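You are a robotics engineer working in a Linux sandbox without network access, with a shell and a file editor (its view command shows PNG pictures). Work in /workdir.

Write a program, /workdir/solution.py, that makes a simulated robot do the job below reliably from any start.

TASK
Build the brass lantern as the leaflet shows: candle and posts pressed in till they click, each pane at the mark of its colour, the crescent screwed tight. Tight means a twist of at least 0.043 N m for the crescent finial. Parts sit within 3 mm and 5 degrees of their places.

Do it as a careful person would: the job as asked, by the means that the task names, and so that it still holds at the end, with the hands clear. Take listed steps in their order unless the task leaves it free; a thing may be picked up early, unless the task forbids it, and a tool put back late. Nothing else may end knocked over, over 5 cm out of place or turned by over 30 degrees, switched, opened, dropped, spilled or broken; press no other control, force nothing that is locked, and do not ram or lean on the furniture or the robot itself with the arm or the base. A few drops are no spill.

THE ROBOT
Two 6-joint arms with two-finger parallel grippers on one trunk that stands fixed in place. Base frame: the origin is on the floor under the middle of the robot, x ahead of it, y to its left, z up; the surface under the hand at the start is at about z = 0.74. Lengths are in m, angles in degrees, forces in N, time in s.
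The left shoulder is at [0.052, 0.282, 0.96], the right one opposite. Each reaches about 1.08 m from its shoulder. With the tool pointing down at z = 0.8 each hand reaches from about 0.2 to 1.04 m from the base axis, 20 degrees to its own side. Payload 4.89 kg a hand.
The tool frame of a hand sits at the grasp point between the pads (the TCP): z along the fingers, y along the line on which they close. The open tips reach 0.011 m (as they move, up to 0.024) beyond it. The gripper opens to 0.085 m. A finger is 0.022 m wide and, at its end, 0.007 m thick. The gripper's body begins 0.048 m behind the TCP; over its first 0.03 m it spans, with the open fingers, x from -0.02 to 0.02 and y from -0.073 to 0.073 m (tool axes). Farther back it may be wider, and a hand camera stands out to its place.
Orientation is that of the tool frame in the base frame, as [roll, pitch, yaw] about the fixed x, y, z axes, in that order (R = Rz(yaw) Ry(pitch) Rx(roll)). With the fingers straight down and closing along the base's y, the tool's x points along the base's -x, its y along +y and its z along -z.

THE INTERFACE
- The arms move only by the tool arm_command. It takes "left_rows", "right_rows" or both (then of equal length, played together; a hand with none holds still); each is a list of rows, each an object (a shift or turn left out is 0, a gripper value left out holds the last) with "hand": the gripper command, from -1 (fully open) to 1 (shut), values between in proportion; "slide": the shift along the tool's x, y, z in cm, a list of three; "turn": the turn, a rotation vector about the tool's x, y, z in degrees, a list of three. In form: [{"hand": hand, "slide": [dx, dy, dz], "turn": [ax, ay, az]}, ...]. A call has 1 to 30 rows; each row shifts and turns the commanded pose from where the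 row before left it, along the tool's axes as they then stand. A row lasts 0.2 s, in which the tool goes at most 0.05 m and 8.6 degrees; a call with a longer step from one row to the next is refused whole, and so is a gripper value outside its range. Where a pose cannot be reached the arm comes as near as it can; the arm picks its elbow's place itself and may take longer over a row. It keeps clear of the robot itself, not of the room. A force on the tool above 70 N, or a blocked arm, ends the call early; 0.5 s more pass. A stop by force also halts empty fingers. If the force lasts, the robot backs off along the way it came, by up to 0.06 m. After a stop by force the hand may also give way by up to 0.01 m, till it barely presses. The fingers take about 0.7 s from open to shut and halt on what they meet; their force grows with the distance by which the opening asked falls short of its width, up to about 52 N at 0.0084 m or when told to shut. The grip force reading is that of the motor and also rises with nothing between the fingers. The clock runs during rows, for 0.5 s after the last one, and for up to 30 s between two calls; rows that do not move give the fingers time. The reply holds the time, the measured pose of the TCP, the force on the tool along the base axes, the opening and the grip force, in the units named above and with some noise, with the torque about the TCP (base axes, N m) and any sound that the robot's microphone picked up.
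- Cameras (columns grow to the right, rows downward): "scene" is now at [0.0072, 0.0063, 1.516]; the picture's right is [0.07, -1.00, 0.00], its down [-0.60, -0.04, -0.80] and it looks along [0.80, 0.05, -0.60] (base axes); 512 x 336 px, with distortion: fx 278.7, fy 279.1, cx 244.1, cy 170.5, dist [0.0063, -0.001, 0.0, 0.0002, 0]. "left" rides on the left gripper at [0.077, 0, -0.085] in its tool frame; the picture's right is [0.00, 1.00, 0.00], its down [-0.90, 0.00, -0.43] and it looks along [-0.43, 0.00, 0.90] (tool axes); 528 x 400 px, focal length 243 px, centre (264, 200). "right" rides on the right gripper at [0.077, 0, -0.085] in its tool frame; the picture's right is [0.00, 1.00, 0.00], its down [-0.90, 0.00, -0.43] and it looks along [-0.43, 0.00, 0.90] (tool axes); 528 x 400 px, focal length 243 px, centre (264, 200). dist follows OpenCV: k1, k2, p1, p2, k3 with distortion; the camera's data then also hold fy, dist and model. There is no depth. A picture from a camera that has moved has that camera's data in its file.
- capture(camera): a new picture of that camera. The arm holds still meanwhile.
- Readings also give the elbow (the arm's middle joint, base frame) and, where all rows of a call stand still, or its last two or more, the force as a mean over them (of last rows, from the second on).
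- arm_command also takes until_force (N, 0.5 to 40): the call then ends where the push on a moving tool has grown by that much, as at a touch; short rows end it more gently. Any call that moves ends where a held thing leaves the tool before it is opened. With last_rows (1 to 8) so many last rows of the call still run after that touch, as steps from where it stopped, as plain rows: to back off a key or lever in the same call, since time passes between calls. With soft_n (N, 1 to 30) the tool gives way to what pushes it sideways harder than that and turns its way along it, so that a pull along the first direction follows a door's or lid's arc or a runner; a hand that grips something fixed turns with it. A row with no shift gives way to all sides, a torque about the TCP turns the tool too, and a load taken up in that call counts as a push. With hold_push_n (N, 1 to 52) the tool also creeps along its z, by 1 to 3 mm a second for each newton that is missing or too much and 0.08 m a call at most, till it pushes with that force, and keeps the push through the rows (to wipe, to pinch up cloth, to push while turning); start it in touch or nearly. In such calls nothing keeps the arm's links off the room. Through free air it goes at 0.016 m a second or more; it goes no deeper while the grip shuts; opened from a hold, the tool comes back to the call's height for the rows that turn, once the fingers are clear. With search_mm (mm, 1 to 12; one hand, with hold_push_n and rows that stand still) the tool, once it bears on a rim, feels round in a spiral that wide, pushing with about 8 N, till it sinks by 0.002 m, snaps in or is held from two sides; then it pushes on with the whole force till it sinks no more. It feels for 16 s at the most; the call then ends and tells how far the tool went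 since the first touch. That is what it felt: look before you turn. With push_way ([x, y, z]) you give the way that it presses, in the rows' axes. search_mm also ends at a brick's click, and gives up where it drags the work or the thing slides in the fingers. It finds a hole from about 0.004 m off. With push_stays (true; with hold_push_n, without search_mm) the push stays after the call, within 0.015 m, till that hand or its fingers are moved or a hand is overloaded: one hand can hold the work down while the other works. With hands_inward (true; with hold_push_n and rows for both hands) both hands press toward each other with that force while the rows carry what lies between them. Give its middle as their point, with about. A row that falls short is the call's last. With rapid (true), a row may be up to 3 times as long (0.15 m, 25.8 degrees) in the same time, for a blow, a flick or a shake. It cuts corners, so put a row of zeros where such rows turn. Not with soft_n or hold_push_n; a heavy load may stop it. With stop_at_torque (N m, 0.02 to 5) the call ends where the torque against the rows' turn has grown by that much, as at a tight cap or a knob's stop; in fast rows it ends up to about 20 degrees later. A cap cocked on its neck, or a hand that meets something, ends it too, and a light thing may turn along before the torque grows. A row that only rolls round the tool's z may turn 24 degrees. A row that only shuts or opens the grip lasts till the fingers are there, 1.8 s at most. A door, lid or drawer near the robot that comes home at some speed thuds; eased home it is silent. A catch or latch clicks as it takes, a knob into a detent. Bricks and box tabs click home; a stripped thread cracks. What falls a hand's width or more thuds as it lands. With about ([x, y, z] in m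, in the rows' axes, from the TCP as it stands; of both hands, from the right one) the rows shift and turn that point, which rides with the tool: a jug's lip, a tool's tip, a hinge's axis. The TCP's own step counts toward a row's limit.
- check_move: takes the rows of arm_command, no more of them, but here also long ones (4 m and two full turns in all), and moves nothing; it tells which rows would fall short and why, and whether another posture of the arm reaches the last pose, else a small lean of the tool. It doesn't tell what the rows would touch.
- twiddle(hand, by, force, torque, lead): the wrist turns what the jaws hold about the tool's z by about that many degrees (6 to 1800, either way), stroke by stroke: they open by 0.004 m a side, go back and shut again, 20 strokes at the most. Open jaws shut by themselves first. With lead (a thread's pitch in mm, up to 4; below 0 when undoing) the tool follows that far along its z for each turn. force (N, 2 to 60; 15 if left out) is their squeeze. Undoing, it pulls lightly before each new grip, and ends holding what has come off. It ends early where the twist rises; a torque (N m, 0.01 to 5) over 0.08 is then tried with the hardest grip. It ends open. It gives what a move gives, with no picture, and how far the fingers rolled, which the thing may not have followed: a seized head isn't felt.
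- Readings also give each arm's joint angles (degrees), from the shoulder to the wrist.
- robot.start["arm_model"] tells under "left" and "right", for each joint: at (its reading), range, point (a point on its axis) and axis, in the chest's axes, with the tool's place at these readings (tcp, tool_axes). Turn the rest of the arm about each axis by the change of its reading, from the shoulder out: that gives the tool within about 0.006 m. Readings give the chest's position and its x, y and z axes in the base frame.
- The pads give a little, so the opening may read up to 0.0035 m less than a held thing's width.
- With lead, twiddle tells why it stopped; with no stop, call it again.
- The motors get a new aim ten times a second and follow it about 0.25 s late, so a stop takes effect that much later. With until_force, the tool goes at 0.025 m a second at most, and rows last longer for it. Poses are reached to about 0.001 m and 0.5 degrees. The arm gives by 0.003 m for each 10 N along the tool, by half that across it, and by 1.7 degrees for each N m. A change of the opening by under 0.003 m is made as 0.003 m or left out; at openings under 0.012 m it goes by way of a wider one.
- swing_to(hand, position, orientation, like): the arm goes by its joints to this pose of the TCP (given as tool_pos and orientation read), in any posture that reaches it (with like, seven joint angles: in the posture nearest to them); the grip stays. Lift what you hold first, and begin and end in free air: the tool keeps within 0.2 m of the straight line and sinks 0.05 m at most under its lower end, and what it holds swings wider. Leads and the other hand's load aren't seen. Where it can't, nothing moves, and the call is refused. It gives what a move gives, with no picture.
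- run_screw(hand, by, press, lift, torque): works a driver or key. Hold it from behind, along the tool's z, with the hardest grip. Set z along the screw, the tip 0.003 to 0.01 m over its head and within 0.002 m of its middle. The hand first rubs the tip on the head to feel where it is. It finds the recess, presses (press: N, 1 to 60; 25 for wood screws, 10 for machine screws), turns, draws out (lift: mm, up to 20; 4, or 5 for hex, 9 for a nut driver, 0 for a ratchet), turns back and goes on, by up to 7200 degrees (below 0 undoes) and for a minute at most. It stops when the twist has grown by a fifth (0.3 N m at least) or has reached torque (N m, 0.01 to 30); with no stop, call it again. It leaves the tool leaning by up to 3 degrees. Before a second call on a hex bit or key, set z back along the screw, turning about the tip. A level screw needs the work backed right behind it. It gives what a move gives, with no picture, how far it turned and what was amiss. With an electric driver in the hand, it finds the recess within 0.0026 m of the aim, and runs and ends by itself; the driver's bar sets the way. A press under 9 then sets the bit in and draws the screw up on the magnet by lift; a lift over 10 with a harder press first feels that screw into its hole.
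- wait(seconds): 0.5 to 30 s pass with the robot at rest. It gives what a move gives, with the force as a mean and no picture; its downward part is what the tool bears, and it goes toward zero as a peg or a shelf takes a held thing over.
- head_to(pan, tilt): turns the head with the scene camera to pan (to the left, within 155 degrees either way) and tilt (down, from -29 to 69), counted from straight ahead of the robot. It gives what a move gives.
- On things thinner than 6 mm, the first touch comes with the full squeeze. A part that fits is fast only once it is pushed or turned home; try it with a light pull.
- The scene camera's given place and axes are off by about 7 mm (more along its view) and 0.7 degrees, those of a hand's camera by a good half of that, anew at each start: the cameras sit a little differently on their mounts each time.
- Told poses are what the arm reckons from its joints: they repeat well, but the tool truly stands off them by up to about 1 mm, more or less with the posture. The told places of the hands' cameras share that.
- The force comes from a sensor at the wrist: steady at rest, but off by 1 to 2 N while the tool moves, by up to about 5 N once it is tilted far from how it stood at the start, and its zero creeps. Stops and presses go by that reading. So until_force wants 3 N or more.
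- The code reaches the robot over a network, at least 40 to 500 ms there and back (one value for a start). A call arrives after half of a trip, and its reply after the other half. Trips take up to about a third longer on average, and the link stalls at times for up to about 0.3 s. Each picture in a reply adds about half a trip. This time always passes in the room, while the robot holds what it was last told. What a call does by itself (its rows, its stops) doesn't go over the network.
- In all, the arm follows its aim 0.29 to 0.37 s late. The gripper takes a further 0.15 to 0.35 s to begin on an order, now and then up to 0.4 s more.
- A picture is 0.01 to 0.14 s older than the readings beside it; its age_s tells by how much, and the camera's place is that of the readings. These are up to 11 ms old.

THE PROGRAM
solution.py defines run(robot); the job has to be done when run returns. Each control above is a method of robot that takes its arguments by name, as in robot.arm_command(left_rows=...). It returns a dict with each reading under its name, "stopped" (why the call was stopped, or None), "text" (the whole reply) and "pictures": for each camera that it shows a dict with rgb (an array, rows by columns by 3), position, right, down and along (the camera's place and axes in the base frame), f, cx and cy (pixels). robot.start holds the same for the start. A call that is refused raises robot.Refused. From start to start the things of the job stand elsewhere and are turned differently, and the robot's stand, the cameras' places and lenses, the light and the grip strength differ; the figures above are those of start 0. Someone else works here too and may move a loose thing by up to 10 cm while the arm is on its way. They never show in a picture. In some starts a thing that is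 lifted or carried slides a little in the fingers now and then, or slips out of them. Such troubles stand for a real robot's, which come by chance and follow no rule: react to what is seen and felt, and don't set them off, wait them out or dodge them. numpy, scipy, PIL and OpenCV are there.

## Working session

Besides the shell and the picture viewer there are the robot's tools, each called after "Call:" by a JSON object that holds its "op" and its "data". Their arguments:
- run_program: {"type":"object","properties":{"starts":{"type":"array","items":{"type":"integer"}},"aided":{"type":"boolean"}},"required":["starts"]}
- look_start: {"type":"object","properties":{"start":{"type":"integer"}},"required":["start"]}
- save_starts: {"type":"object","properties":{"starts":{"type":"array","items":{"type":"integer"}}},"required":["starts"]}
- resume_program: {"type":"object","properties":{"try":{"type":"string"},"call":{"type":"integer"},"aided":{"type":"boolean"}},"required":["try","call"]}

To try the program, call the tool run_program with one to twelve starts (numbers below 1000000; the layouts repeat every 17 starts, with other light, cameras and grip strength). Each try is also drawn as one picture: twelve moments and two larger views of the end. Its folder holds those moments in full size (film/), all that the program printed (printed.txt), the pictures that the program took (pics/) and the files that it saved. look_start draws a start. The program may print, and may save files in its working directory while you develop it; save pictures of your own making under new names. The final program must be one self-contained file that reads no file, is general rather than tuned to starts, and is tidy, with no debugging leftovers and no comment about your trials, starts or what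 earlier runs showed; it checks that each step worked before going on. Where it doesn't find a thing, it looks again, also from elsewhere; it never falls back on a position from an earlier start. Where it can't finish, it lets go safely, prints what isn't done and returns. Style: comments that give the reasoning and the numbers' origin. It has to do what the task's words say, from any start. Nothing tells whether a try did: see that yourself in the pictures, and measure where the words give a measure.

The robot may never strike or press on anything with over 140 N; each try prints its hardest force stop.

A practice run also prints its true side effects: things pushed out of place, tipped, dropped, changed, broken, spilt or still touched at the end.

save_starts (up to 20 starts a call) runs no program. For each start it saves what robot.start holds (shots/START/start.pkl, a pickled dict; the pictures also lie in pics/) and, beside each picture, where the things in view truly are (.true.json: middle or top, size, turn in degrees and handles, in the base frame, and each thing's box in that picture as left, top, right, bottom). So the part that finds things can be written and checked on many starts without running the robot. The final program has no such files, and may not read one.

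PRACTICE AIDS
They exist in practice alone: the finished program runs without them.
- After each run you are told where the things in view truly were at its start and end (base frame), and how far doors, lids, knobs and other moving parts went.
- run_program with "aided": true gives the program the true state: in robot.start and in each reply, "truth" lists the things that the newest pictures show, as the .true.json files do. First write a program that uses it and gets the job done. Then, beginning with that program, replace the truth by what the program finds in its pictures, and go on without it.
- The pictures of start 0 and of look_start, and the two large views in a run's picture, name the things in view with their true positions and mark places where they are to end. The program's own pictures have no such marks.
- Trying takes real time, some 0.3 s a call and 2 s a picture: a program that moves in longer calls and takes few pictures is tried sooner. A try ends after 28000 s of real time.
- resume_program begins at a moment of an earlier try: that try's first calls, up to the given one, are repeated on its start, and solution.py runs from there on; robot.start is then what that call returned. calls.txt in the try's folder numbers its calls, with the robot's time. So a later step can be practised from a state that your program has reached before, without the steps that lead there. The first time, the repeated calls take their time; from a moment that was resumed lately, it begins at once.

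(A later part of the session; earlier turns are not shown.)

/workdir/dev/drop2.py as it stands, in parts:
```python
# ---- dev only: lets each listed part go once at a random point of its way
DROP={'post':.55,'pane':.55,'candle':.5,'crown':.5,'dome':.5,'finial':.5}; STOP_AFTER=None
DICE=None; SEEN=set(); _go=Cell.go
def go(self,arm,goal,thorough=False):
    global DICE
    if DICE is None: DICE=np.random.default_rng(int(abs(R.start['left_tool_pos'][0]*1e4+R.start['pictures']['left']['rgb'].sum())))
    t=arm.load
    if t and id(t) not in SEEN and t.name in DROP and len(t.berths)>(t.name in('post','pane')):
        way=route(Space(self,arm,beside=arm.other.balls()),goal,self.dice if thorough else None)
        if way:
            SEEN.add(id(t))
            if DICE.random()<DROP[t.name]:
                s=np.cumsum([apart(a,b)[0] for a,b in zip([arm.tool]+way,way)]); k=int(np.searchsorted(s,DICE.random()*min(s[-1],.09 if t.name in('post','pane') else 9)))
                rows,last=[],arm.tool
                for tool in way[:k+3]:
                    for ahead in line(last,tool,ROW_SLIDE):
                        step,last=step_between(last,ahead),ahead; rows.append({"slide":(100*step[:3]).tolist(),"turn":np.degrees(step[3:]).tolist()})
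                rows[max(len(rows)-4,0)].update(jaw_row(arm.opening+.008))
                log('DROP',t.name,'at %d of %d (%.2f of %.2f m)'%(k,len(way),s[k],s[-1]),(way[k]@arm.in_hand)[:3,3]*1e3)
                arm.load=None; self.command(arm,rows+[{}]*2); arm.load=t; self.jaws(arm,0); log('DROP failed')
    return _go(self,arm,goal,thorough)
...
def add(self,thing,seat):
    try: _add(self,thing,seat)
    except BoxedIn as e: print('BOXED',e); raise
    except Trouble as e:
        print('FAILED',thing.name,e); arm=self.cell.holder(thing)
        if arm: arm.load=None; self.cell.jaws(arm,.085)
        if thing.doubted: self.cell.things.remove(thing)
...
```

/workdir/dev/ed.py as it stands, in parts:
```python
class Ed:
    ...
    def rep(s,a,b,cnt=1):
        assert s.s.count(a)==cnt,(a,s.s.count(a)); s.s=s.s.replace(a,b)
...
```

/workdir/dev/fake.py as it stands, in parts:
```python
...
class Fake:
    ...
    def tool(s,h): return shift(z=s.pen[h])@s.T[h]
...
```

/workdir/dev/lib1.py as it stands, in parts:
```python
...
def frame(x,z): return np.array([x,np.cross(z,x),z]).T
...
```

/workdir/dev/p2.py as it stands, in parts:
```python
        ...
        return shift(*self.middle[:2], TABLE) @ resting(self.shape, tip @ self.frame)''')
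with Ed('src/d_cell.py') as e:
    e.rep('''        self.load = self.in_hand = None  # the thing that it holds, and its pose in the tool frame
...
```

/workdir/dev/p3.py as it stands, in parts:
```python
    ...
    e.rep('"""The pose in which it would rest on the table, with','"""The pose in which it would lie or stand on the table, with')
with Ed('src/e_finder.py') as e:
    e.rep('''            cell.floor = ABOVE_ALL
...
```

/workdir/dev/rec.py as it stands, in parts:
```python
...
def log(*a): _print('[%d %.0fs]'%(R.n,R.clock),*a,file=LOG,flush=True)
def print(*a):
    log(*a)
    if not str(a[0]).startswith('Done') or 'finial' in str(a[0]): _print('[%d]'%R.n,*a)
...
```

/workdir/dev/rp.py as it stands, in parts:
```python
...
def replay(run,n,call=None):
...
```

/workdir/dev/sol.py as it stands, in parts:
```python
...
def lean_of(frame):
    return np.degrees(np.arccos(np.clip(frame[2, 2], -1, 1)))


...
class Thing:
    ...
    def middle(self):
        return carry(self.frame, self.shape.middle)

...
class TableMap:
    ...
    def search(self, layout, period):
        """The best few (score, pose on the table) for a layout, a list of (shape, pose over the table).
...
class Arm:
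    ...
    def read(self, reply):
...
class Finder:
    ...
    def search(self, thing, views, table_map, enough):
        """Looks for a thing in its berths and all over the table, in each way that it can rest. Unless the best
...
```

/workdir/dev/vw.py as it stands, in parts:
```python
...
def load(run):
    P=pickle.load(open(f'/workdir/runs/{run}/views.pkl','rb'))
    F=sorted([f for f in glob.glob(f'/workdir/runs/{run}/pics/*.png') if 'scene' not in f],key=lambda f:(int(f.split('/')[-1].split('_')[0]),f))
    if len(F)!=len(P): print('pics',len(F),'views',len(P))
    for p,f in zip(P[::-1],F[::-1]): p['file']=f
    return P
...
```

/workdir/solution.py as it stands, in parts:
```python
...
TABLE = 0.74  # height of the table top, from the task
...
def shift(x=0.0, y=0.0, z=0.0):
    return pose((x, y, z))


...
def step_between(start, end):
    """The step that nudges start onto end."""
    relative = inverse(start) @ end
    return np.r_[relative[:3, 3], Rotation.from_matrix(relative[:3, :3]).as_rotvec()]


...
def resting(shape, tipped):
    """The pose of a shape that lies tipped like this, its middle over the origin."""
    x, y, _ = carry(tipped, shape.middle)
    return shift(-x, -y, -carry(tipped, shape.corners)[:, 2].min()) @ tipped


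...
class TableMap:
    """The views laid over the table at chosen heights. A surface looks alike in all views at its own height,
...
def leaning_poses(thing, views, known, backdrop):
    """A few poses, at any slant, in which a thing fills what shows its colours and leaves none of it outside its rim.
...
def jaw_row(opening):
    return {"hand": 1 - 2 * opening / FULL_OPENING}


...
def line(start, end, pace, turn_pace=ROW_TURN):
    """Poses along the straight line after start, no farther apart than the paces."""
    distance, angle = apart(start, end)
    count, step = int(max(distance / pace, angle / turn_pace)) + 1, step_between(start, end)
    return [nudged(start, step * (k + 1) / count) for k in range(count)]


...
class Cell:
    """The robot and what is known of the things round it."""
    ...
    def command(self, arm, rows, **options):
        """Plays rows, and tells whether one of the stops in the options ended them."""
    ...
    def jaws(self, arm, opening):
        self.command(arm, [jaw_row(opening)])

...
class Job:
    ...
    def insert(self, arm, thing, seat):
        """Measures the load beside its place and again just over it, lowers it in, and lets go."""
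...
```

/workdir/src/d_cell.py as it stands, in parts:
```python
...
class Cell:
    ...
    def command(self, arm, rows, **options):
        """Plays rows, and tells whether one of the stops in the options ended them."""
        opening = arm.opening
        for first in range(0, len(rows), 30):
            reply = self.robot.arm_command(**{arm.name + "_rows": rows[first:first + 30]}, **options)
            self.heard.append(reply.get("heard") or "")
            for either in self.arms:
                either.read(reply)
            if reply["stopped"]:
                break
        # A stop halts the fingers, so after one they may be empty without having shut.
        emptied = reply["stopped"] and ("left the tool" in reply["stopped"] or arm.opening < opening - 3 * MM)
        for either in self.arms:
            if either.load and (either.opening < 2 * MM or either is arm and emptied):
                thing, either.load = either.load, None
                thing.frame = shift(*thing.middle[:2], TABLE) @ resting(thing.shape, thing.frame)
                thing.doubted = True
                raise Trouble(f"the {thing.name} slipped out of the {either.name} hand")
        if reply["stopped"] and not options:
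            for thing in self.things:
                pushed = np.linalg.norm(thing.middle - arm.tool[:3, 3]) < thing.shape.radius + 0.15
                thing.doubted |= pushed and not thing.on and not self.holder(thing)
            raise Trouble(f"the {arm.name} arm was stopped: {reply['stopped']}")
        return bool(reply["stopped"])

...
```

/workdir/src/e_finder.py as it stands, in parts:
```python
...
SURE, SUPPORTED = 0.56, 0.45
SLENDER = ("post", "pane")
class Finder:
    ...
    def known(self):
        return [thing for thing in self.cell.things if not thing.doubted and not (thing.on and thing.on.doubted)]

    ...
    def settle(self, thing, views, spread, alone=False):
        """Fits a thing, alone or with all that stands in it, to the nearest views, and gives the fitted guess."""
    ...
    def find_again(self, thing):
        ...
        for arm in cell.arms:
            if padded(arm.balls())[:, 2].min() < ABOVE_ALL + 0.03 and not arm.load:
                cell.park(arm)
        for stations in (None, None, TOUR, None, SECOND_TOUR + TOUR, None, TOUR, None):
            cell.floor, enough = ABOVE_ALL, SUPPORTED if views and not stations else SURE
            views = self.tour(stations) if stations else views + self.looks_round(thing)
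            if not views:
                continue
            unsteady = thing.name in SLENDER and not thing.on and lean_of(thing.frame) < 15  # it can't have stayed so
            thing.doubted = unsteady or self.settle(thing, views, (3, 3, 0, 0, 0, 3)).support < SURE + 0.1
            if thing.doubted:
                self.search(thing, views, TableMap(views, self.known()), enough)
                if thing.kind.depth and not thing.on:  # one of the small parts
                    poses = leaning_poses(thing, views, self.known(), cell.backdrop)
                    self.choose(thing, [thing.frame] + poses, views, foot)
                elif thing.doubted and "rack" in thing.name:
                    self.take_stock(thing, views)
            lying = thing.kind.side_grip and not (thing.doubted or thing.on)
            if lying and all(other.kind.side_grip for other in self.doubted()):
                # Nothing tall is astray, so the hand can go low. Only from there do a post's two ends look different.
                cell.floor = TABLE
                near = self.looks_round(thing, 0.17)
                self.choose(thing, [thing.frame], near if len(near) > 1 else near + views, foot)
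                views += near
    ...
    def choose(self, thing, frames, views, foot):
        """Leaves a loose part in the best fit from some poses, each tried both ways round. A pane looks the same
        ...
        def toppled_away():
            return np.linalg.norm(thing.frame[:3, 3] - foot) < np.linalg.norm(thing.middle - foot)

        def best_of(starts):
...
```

View /workdir/view/a.png

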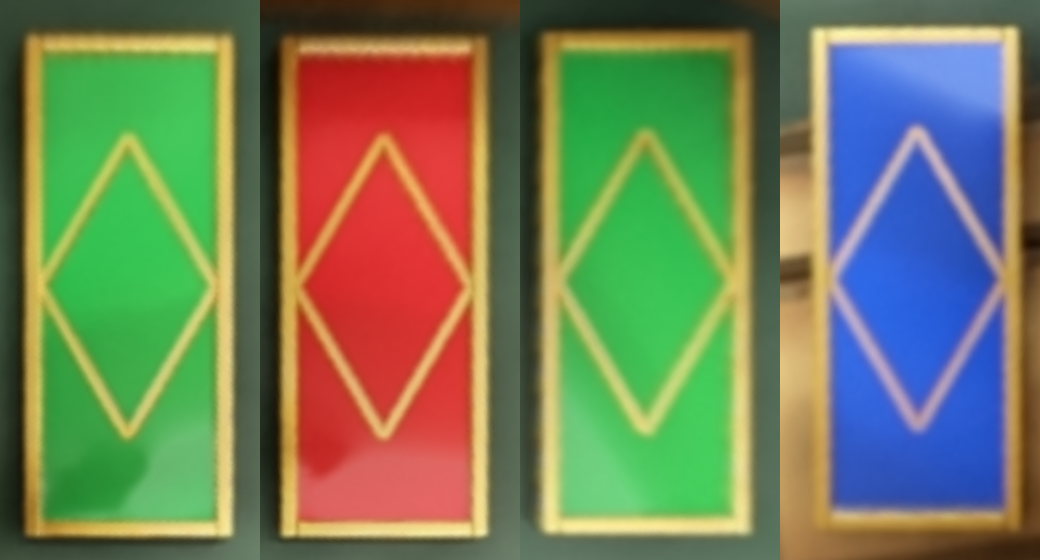

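```bash
cd /workdir/dev && export OMP_NUM_THREADS=1 OPENBLAS_NUM_THREADS=1 && cat > y5.py <<'E'
from rp import *
import re,os
rows=[]
for d in sorted(glob.glob('../runs/0*')):
    if not os.path.exists(d+'/log.txt') or not os.path.exists(d+'/calls.pkl') or not os.path.exists(d+'/views.pkl'): continue
    L=open(d+'/log.txt').read().split('\n'); P=None
    for i,l in enumerate(L):
        m=re.match(r'\[(\d+) .*Trying again: the pane slipped out of the (\w+)',l)
        if not m: continue
        n=int(m[1]); forced=any('DROP pane' in k for k in L[max(i-3,0):i]); first=None; tilt=None; flips=0; axis=None
        for k in L[i+1:]:
            q=re.match(r'\[(\d+) \S+ choose pane  \[([^\]]*)\] axis \[([^\]]*)\]',k)
            if q:
                a=np.array(q[3].split(','),float); mid=np.array(q[2].split(),float)/1e3
                if axis is None or not picked: axis,middle=a,mid
                else: axis='bad'; break
                picked=False
            elif 'pick pane' in k or 'drawn into' in k: picked=True
            elif 'slipped' in k or 'BOXED' in k: break
            elif 'check pane' in k:
                q=re.search(r', (\d+)\)$',k); tilt=int(q[1]) if q else None; break
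        if tilt is None or axis is None or isinstance(axis,str): continue
        if P is None: P=pickle.load(open(d+'/views.pkl','rb')); C=pickle.load(open(d+'/calls.pkl','rb'))
        p=next(p for p in P if p['n']>n); F=[s[2] for s in p['state'] if s[0]=='pane' and s[4] and s[3] is None]
        if not F: continue
        true=axis*(1 if tilt<90 else -1); foot=F[0][:3,3]
        print(d[8:],n,'forced' if forced else 'NATURAL','tilt',tilt,'z %.0f'%(middle[2]*1e3),'true axis',true.round(1),'along %.0f'%((middle-foot)@true*1e3),'dist %.0f'%(np.linalg.norm((middle-foot)[:2])*1e3),'held lean %.0f'%lean_of(F[0]))
E
python y5.py
```

```text
024_start57 574 NATURAL tilt 3 z 742 true axis [ 0.6 -0.8 -0. ] along 40 dist 44 held lean 101
025_start72 395 forced tilt 0 z 742 true axis [-1.   0.2  0. ] along 38 dist 40 held lean 0
025_start72 526 forced tilt 0 z 742 true axis [0.6 0.8 0. ] along 57 dist 66 held lean 0
025_start72 649 forced tilt 180 z 790 true axis [-0. -0.  1.] along 49 dist 77 held lean 0
025_start73 555 forced tilt 3 z 744 true axis [-1. -0. -0.] along 43 dist 68 held lean 0
025_start75 447 forced tilt 2 z 742 true axis [-0.3  1.   0. ] along 66 dist 78 held lean 0
025_start75 547 forced tilt 0 z 793 true axis [ 0. -0.  1.] along 53 dist 3 held lean 0
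025_start76 690 forced tilt 0 z 742 true axis [ 0.6  0.8 -0. ] along 53 dist 54 held lean 0
025_start76 760 forced tilt 0 z 760 true axis [-0.7 -0.7 -0. ] along 152 dist 153 held lean 0
025_start77 813 forced tilt 180 z 768 true axis [-0.9  0.4  0. ] along -22 dist 59 held lean 0
025_start79 352 forced tilt 0 z 742 true axis [-0.2 -1.  -0. ] along 144 dist 144 held lean 0
025_start79 454 forced tilt 2 z 742 true axis [ 0.9  0.5 -0. ] along 73 dist 73 held lean 0
025_start79 523 forced tilt 180 z 742 true axis [ 0.3  1.  -0. ] along -4 dist 16 held lean 0
025_start79 593 forced tilt 3 z 742 true axis [-0. -1. -0.] along 88 dist 97 held lean 0
025_start80 534 forced tilt 180 z 742 true axis [-1.  -0.1  0. ] along -9 dist 24 held lean 0
025_start80 608 forced tilt 0 z 742 true axis [ 0.1 -1.   0. ] along 41 dist 41 held lean 0
025_start80 716 forced tilt 0 z 790 true axis [0. 0. 1.] along 50 dist 16 held lean 0
025_start81 626 forced tilt 0 z 742 true axis [-0.8 -0.7 -0. ] along 50 dist 71 held lean 0
025_start81 726 forced tilt 180 z 759 true axis [-0.2  0.9  0.3] along 3 dist 6 held lean 0
025_start84 430 forced tilt 0 z 742 true axis [ 1.  -0.1 -0. ] along 108 dist 124 held lean 0
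025_start84 598 NATURAL tilt 180 z 742 true axis [-0.7 -0.7 -0. ] along -29 dist 52 held lean 47
025_start84 668 forced tilt 0 z 742 true axis [-0.4 -0.9  0. ] along 93 dist 113 held lean 0
029_start133 394 NATURAL tilt 2 z 742 true axis [ 0.8 -0.6  0. ] along 40 dist 51 held lean 0
029_start135 391 NATURAL tilt 2 z 742 true axis [ 0.5 -0.9  0. ] along 103 dist 103 held lean 0
041_start150 523 forced tilt 2 z 742 true axis [-1. -0. -0.] along 14 dist 32 held lean 0
041_start150 623 forced tilt 2 z 760 true axis [1.  0.1 0. ] along 135 dist 137 held lean 0
041_start151 440 forced tilt 180 z 790 true axis [-0.  0.  1.] along 50 dist 45 held lean 1
041_start151 542 forced tilt 0 z 742 true axis [-0.7 -0.7 -0. ] along 37 dist 59 held lean 0
041_start151 618 forced tilt 2 z 742 true axis [-1.  -0.2  0. ] along 81 dist 95 held lean 0
041_start152 412 forced tilt 180 z 742 true axis [-0.9 -0.4 -0. ] along -9 dist 28 held lean 0
041_start152 482 forced tilt 2 z 760 true axis [-0.2 -1.   0. ] along 128 dist 128 held lean 0
041_start152 541 forced tilt 0 z 742 true axis [-0.9  0.4  0. ] along 46 dist 48 held lean 0
041_start152 632 forced tilt 0 z 760 true axis [0.3 0.9 0. ] along 100 dist 101 held lean 0
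041_start152 723 forced tilt 0 z 760 true axis [-0.4 -0.9  0. ] along 72 dist 88 held lean 0
041_start153 458 forced tilt 180 z 747 true axis [-1.   0.2  0.1] along -15 dist 46 held lean 0
041_start153 646 forced tilt 180 z 747 true axis [-0.8 -0.6  0. ] along 11 dist 46 held lean 0
041_start154 534 forced tilt 180 z 742 true axis [-0.5  0.8 -0. ] along -5 dist 11 held lean 0
041_start154 628 forced tilt 180 z 790 true axis [-0.  0.  1.] along 50 dist 78 held lean 0
041_start154 704 forced tilt 180 z 768 true axis [-1.  -0.1  0. ] along 17 dist 28 held lean 0
041_start154 927 forced tilt 0 z 770 true axis [ 0. -1.  0.] along 137 dist 137 held lean 0
041_start156 445 forced tilt 180 z 760 true axis [ 0.1  1.  -0. ] along 19 dist 22 held lean 0
041_start156 533 forced tilt 0 z 742 true axis [-1.   0.3 -0. ] along 31 dist 85 held lean 0
041_start156 640 NATURAL tilt 2 z 742 true axis [-0.9  0.4  0. ] along 38 dist 45 held lean 3
041_start158 537 forced tilt 0 z 742 true axis [-1.  0. -0.] along 24 dist 34 held lean 0
041_start158 610 forced tilt 180 z 742 true axis [-1.   0.1 -0. ] along 1 dist 49 held lean 0
041_start161 424 forced tilt 0 z 760 true axis [ 0.2 -1.   0. ] along 79 dist 116 held lean 0
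041_start161 494 forced tilt 0 z 742 true axis [0.8 0.5 0. ] along -2 dist 30 held lean 0
041_start161 564 forced tilt 178 z 790 true axis [0. 0. 1.] along 50 dist 93 held lean 0
041_start161 634 forced tilt 0 z 742 true axis [-0.9 -0.5 -0. ] along 87 dist 109 held lean 0
041_start161 737 forced tilt 3 z 760 true axis [ 0.8  0.5 -0. ] along 88 dist 90 held lean 0
043_start162 529 forced tilt 0 z 742 true axis [-0.9  0.4 -0. ] along 4 dist 33 held lean 0
043_start162 630 forced tilt 0 z 760 true axis [0.4 0.9 0. ] along 60 dist 65 held lean 0
043_start163 409 forced tilt 0 z 742 true axis [-1.   0.1 -0. ] along -10 dist 35 held lean 0
043_start163 480 forced tilt 3 z 755 true axis [-1.  -0.  -0.3] along 28 dist 80 held lean 0
043_start163 551 forced tilt 0 z 742 true axis [-0.5 -0.9  0. ] along 91 dist 99 held lean 0
043_start163 621 forced tilt 180 z 759 true axis [-0.9 -0.1 -0.3] along 6 dist 14 held lean 0
043_start163 722 forced tilt 2 z 758 true axis [-0.9 -0.  -0.3] along 26 dist 34 held lean 0
043_start165 546 forced tilt 0 z 742 true axis [-0.7  0.7 -0. ] along 30 dist 54 held lean 0
043_start166 943 forced tilt 0 z 742 true axis [-0.8 -0.5  0. ] along 57 dist 82 held lean 0
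043_start166 1013 forced tilt 180 z 742 true axis [-0.4 -0.9 -0. ] along -145 dist 144 held lean 0
043_start166 1089 forced tilt 0 z 745 true axis [ 1.   0.2 -0. ] along 37 dist 41 held lean 0
043_start167 636 forced tilt 0 z 794 true axis [0.6 0.2 0.7] along 41 dist 62 held lean 0
043_start167 742 forced tilt 0 z 742 true axis [-0.9 -0.5  0. ] along 53 dist 78 held lean 0
043_start167 814 forced tilt 180 z 742 true axis [-1.   0.3 -0. ] along -4 dist 55 held lean 0
043_start168 614 forced tilt 178 z 798 true axis [0.4 0.2 0.9] along 47 dist 51 held lean 0
043_start168 737 forced tilt 0 z 742 true axis [-0.1  1.   0. ] along 20 dist 129 held lean 0
043_start168 875 NATURAL tilt 180 z 742 true axis [ 0.2 -1.   0. ] along -107 dist 108 held lean 0
043_start169 483 forced tilt 0 z 742 true axis [-1.   0.3 -0. ] along 29 dist 30 held lean 0
043_start169 554 forced tilt 0 z 753 true axis [ 0.9 -0.1 -0.3] along 78 dist 87 held lean 0
046_start170 609 forced tilt 0 z 801 true axis [ 0.7 -0.   0.7] along 44 dist 42 held lean 0
046_start170 758 forced tilt 180 z 742 true axis [-1.  -0.2 -0. ] along 21 dist 24 held lean 0
046_start170 827 forced tilt 0 z 742 true axis [-1.   0.1  0. ] along 70 dist 72 held lean 0
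046_start171 929 forced tilt 180 z 792 true axis [ 0.  -0.9  0.4] along 13 dist 43 held lean 5
046_start171 1150 NATURAL tilt 0 z 742 true axis [-1. -0.  0.] along 26 dist 27 held lean 19
046_start171 1222 forced tilt 0 z 805 true axis [-0.2 -0.1  1. ] along 56 dist 42 held lean 4
046_start171 1359 forced tilt 0 z 742 true axis [ 0.8 -0.7  0. ] along 50 dist 50 held lean 3
046_start171 1429 forced tilt 180 z 760 true axis [ 0.1  1.  -0. ] along 8 dist 23 held lean 1
046_start172 545 forced tilt 0 z 804 true axis [0. 0. 1.] along 64 dist 22 held lean 0
046_start172 645 forced tilt 180 z 742 true axis [-1.  -0.1 -0. ] along -15 dist 48 held lean 0
046_start172 744 forced tilt 2 z 760 true axis [-0.3  0.9 -0. ] along 33 dist 48 held lean 2
046_start173 639 forced tilt 0 z 756 true axis [-1.   0.2 -0.3] along 7 dist 39 held lean 0
046_start173 711 forced tilt 180 z 742 true axis [-0.9  0.5 -0. ] along 17 dist 44 held lean 0
046_start173 806 forced tilt 0 z 759 true axis [-0.8  0.6 -0.3] along 20 dist 36 held lean 0
046_start173 877 forced tilt 0 z 767 true axis [-0.9  0.4  0. ] along 33 dist 42 held lean 0
046_start174 576 forced tilt 0 z 742 true axis [-0.6  0.8  0. ] along 10 dist 49 held lean 4
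046_start174 641 forced tilt 2 z 766 true axis [-0.9  0.4  0. ] along 14 dist 14 held lean 3
046_start175 598 forced tilt 3 z 742 true axis [ 1.  -0.3  0. ] along 50 dist 50 held lean 0
046_start176 620 forced tilt 0 z 756 true axis [-0.9  0.4 -0.3] along -22 dist 29 held lean 0
046_start176 688 forced tilt 0 z 742 true axis [-0.9  0.4 -0. ] along 83 dist 94 held lean 4
046_start177 607 forced tilt 178 z 790 true axis [-0.  0.  1.] along 50 dist 62 held lean 0
046_start177 678 forced tilt 2 z 742 true axis [-0.9  0.4 -0. ] along -23 dist 67 held lean 0
046_start177 750 forced tilt 180 z 742 true axis [-1.   0.3  0. ] along 19 dist 49 held lean 0
046_start177 821 forced tilt 0 z 760 true axis [-0.  1.  0.] along 52 dist 64 held lean 0
046_start177 888 forced tilt 2 z 742 true axis [-0.4 -0.9 -0. ] along 52 dist 55 held lean 0
046_start177 1012 NATURAL tilt 180 z 742 true axis [-1.   0.1  0. ] along -51 dist 53 held lean 90
049_start171 100 NATURAL tilt 180 z 811 true axis [0. 0. 1.] along 71 dist 1 held lean 0
```

```bash
cd /workdir && export OMP_NUM_THREADS=1 OPENBLAS_NUM_THREADS=1 && python - <<'E'
import sys; sys.path.insert(0,'dev')
from ed import Ed
with Ed('src/e_finder.py') as e:
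    e.rep('''            return np.linalg.norm(thing.frame[:3, 3] - foot) < np.linalg.norm(thing.middle - foot)
''','''            return (thing.middle - foot) @ thing.frame[:3, 2] > 0
''')
with Ed('src/d_cell.py') as e:
    e.rep('''        opening = arm.opening
        for first in range(0, len(rows), 30):
            reply =''','''        opening = arm.opening
        for first in range(0, len(rows), 30):
            origin = arm.tool[:2, 3]
            reply =''')
    e.rep('''                thing, either.load = either.load, None
                thing.frame = shift(*thing.middle[:2], TABLE) @ resting(thing.shape, thing.frame)
''','''                thing, either.load, way = either.load, None, arm.tool[:2, 3] - origin
                overrun = way * 0.03 / max(np.linalg.norm(way), 0.03)  # a stop takes effect 0.25 s late
                thing.frame = shift(*(thing.middle[:2] - overrun), TABLE) @ resting(thing.shape, thing.frame)
''')
E
sed -n '/def command/,/return bool(reply/p' src/d_cell.py; python dev/build.py; awk 'length>120' solution.py; cd dev; cat > y6.py <<'E'
from ev import *
run='049_start171'; P=load(run); first=next(p for p in P if p['n']>100); job=replay(run,first['n']) if 0 else None
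E
(python x7.py 046_start170 046_start171 046_start172 046_start173 043_start162 043_start163 043_start164 043_start165 > /tmp/r1.txt 2>&1 &); python x7.py 046_start174 046_start175 046_start176 046_start177 043_start166 043_start167 043_start168 043_start169 > /tmp/r2.txt 2>&1;  while pgrep -f x7.py >/dev/null; do sleep 5; done; cat /tmp/r1.txt /tmp/r2.txt | grep -v '| new [0-5]F\? [0-5] \| new [0-5] - '; cat /tmp/r1.txt /tmp/r2.txt | wc -l
```

```text
    def command(self, arm, rows, **options):
        """Plays rows, and tells whether one of the stops in the options ended them."""
        opening = arm.opening
        for first in range(0, len(rows), 30):
            origin = arm.tool[:2, 3]
            reply = self.robot.arm_command(**{arm.name + "_rows": rows[first:first + 30]}, **options)
            self.heard.append(reply.get("heard") or "")
            for either in self.arms:
                either.read(reply)
            if reply["stopped"]:
                break
        # A stop halts the fingers, so after one they may be empty without having shut.
        emptied = reply["stopped"] and ("left the tool" in reply["stopped"] or arm.opening < opening - 3 * MM)
        for either in self.arms:
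            if either.load and (either.opening < 2 * MM or either is arm and emptied):
                thing, either.load, way = either.load, None, arm.tool[:2, 3] - origin
                overrun = way * 0.03 / max(np.linalg.norm(way), 0.03)  # a stop takes effect 0.25 s late
                thing.frame = shift(*(thing.middle[:2] - overrun), TABLE) @ resting(thing.shape, thing.frame)
                thing.doubted = True
                raise Trouble(f"the {thing.name} slipped out of the {either.name} hand")
        if reply["stopped"] and not options:
            for thing in self.things:
                pushed = np.linalg.norm(thing.middle - arm.tool[:3, 3]) < thing.shape.radius + 0.15
                thing.doubted |= pushed and not thing.on and not self.holder(thing)
            raise Trouble(f"the {arm.name} arm was stopped: {reply['stopped']}")
        return bool(reply["stopped"])
170@287 post z746 old 55 1 | new 55 1 | 6s
171@591 pane z798 old NF11 NF35 NF22 67 | new 66 66 | 5s
171@929 pane z792 old NF69 NF480 63 63 | new NF70 - | 3s
172@545 pane z798 old 1 7 | new 1 7 | 6s
163@722 pane z759 old NF39 NF39 2 2 | new NF46 - | 3s
175@828 dome z767 old NF26 NF12 13 | new 7 - | 3s
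175@949 finial z750 old NF212 0 0 | new NF212 - | 2s
176@234 post z746 old 63 NF108 NF363 2 | new 63 NF108F | 5s
177@290 post z770 old 35 NF57 1 2 | new 33 NF49F | 7s
166@359 post z746 old 14 12 | new 2F 1F | 7s
167@440 post z746 old 59 NF60 NF356 1 | new 59 1 | 8s
169@554 pane z757 old 6 7 | new 6 1 | 4s
144
```

```bash
cd /workdir && export OMP_NUM_THREADS=1 OPENBLAS_NUM_THREADS=1 && python - <<'E'
import sys; sys.path.insert(0,'dev')
from ed import Ed
with Ed('src/e_finder.py') as e:
    e.rep('''            unsteady = thing.name in SLENDER and not thing.on and lean_of(thing.frame) < 15  # it can't have stayed so
            thing.doubted = unsteady or self.settle(thing, views, (3, 3, 0, 0, 0, 3)).support < SURE + 0.1
            if thing.doubted:
                self.search(thing, views, TableMap(views, self.known()), enough)
                if thing.kind.depth and not thing.on:  # one of the small parts
                    poses = leaning_poses(thing, views, self.known(), cell.backdrop)
                    self.choose(thing, [thing.frame] + poses, views, foot)
''','''            thing.doubted, last = self.settle(thing, views, (3, 3, 0, 0, 0, 3)).support < SURE + 0.1, thing.frame
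            # A loose post or pane that is still upright may well have dropped back into a berth.
            if thing.doubted or thing.name in SLENDER and not thing.on and lean_of(last) < 15:
                thing.doubted = True
                self.search(thing, views, TableMap(views, self.known()), enough)
                if thing.kind.depth and not thing.on:  # one of the small parts
                    poses = leaning_poses(thing, views, self.known(), cell.backdrop)
                    self.choose(thing, [thing.frame, last] + poses, views, foot)
''')
E
python - <<'E'
s=open('/workdir/dev/drop2.py').read()
s=s.replace("DROP={'post':.55,'pane':.55,'candle':.5,'crown':.5,'dome':.5,'finial':.5}","DROP={'post':.25,'pane':.35,'candle':.3,'crown':.4,'dome':.6,'finial':.4}")
s=s.replace(".09 if t.name in('post','pane') else 9",".09 if t.name in('post','pane') and DICE.random()<.4 else 9")
s+='''
_glide=Cell.glide; LIFTED=set()
def glide(self,arm,goal,pace=0.012,**o):
    import sys
    t=arm.load
    if t and DICE is not None and sys._getframe(1).f_code.co_name=='pick' and id(t) not in LIFTED and t.name in('post','pane'):
        LIFTED.add(id(t))
        if DICE.random()<.25:
            rows,last=[],arm.tool; way=line(arm.tool,goal,pace); k=int(DICE.integers(len(way)))
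            for ahead in way[:k+3]:
                step,last=step_between(last,ahead),ahead; rows.append({"slide":(100*step[:3]).tolist(),"turn":np.degrees(step[3:]).tolist()})
            rows[max(len(rows)-3,0)].update(jaw_row(arm.opening+.008))
            log('DROP',t.name,'at %d of %d in the lift'%(k,len(way)))
            arm.load=None; self.command(arm,rows+[{}]*2); self.glide(arm,shift(z=.035)@arm.tool); arm.load=t; self.jaws(arm,0); log('DROP failed')
    return _glide(self,arm,goal,pace,**o)
Cell.glide=glide
'''
open('/workdir/dev/drop3.py','w').write(s)
E
rm -rf dev/src_v15; cp -r src dev/src_v15; python dev/build.py dev/rec.py dev/drop3.py; python -c "import ast;ast.parse(open('solution.py').read())"
```

```text
(no output)
```

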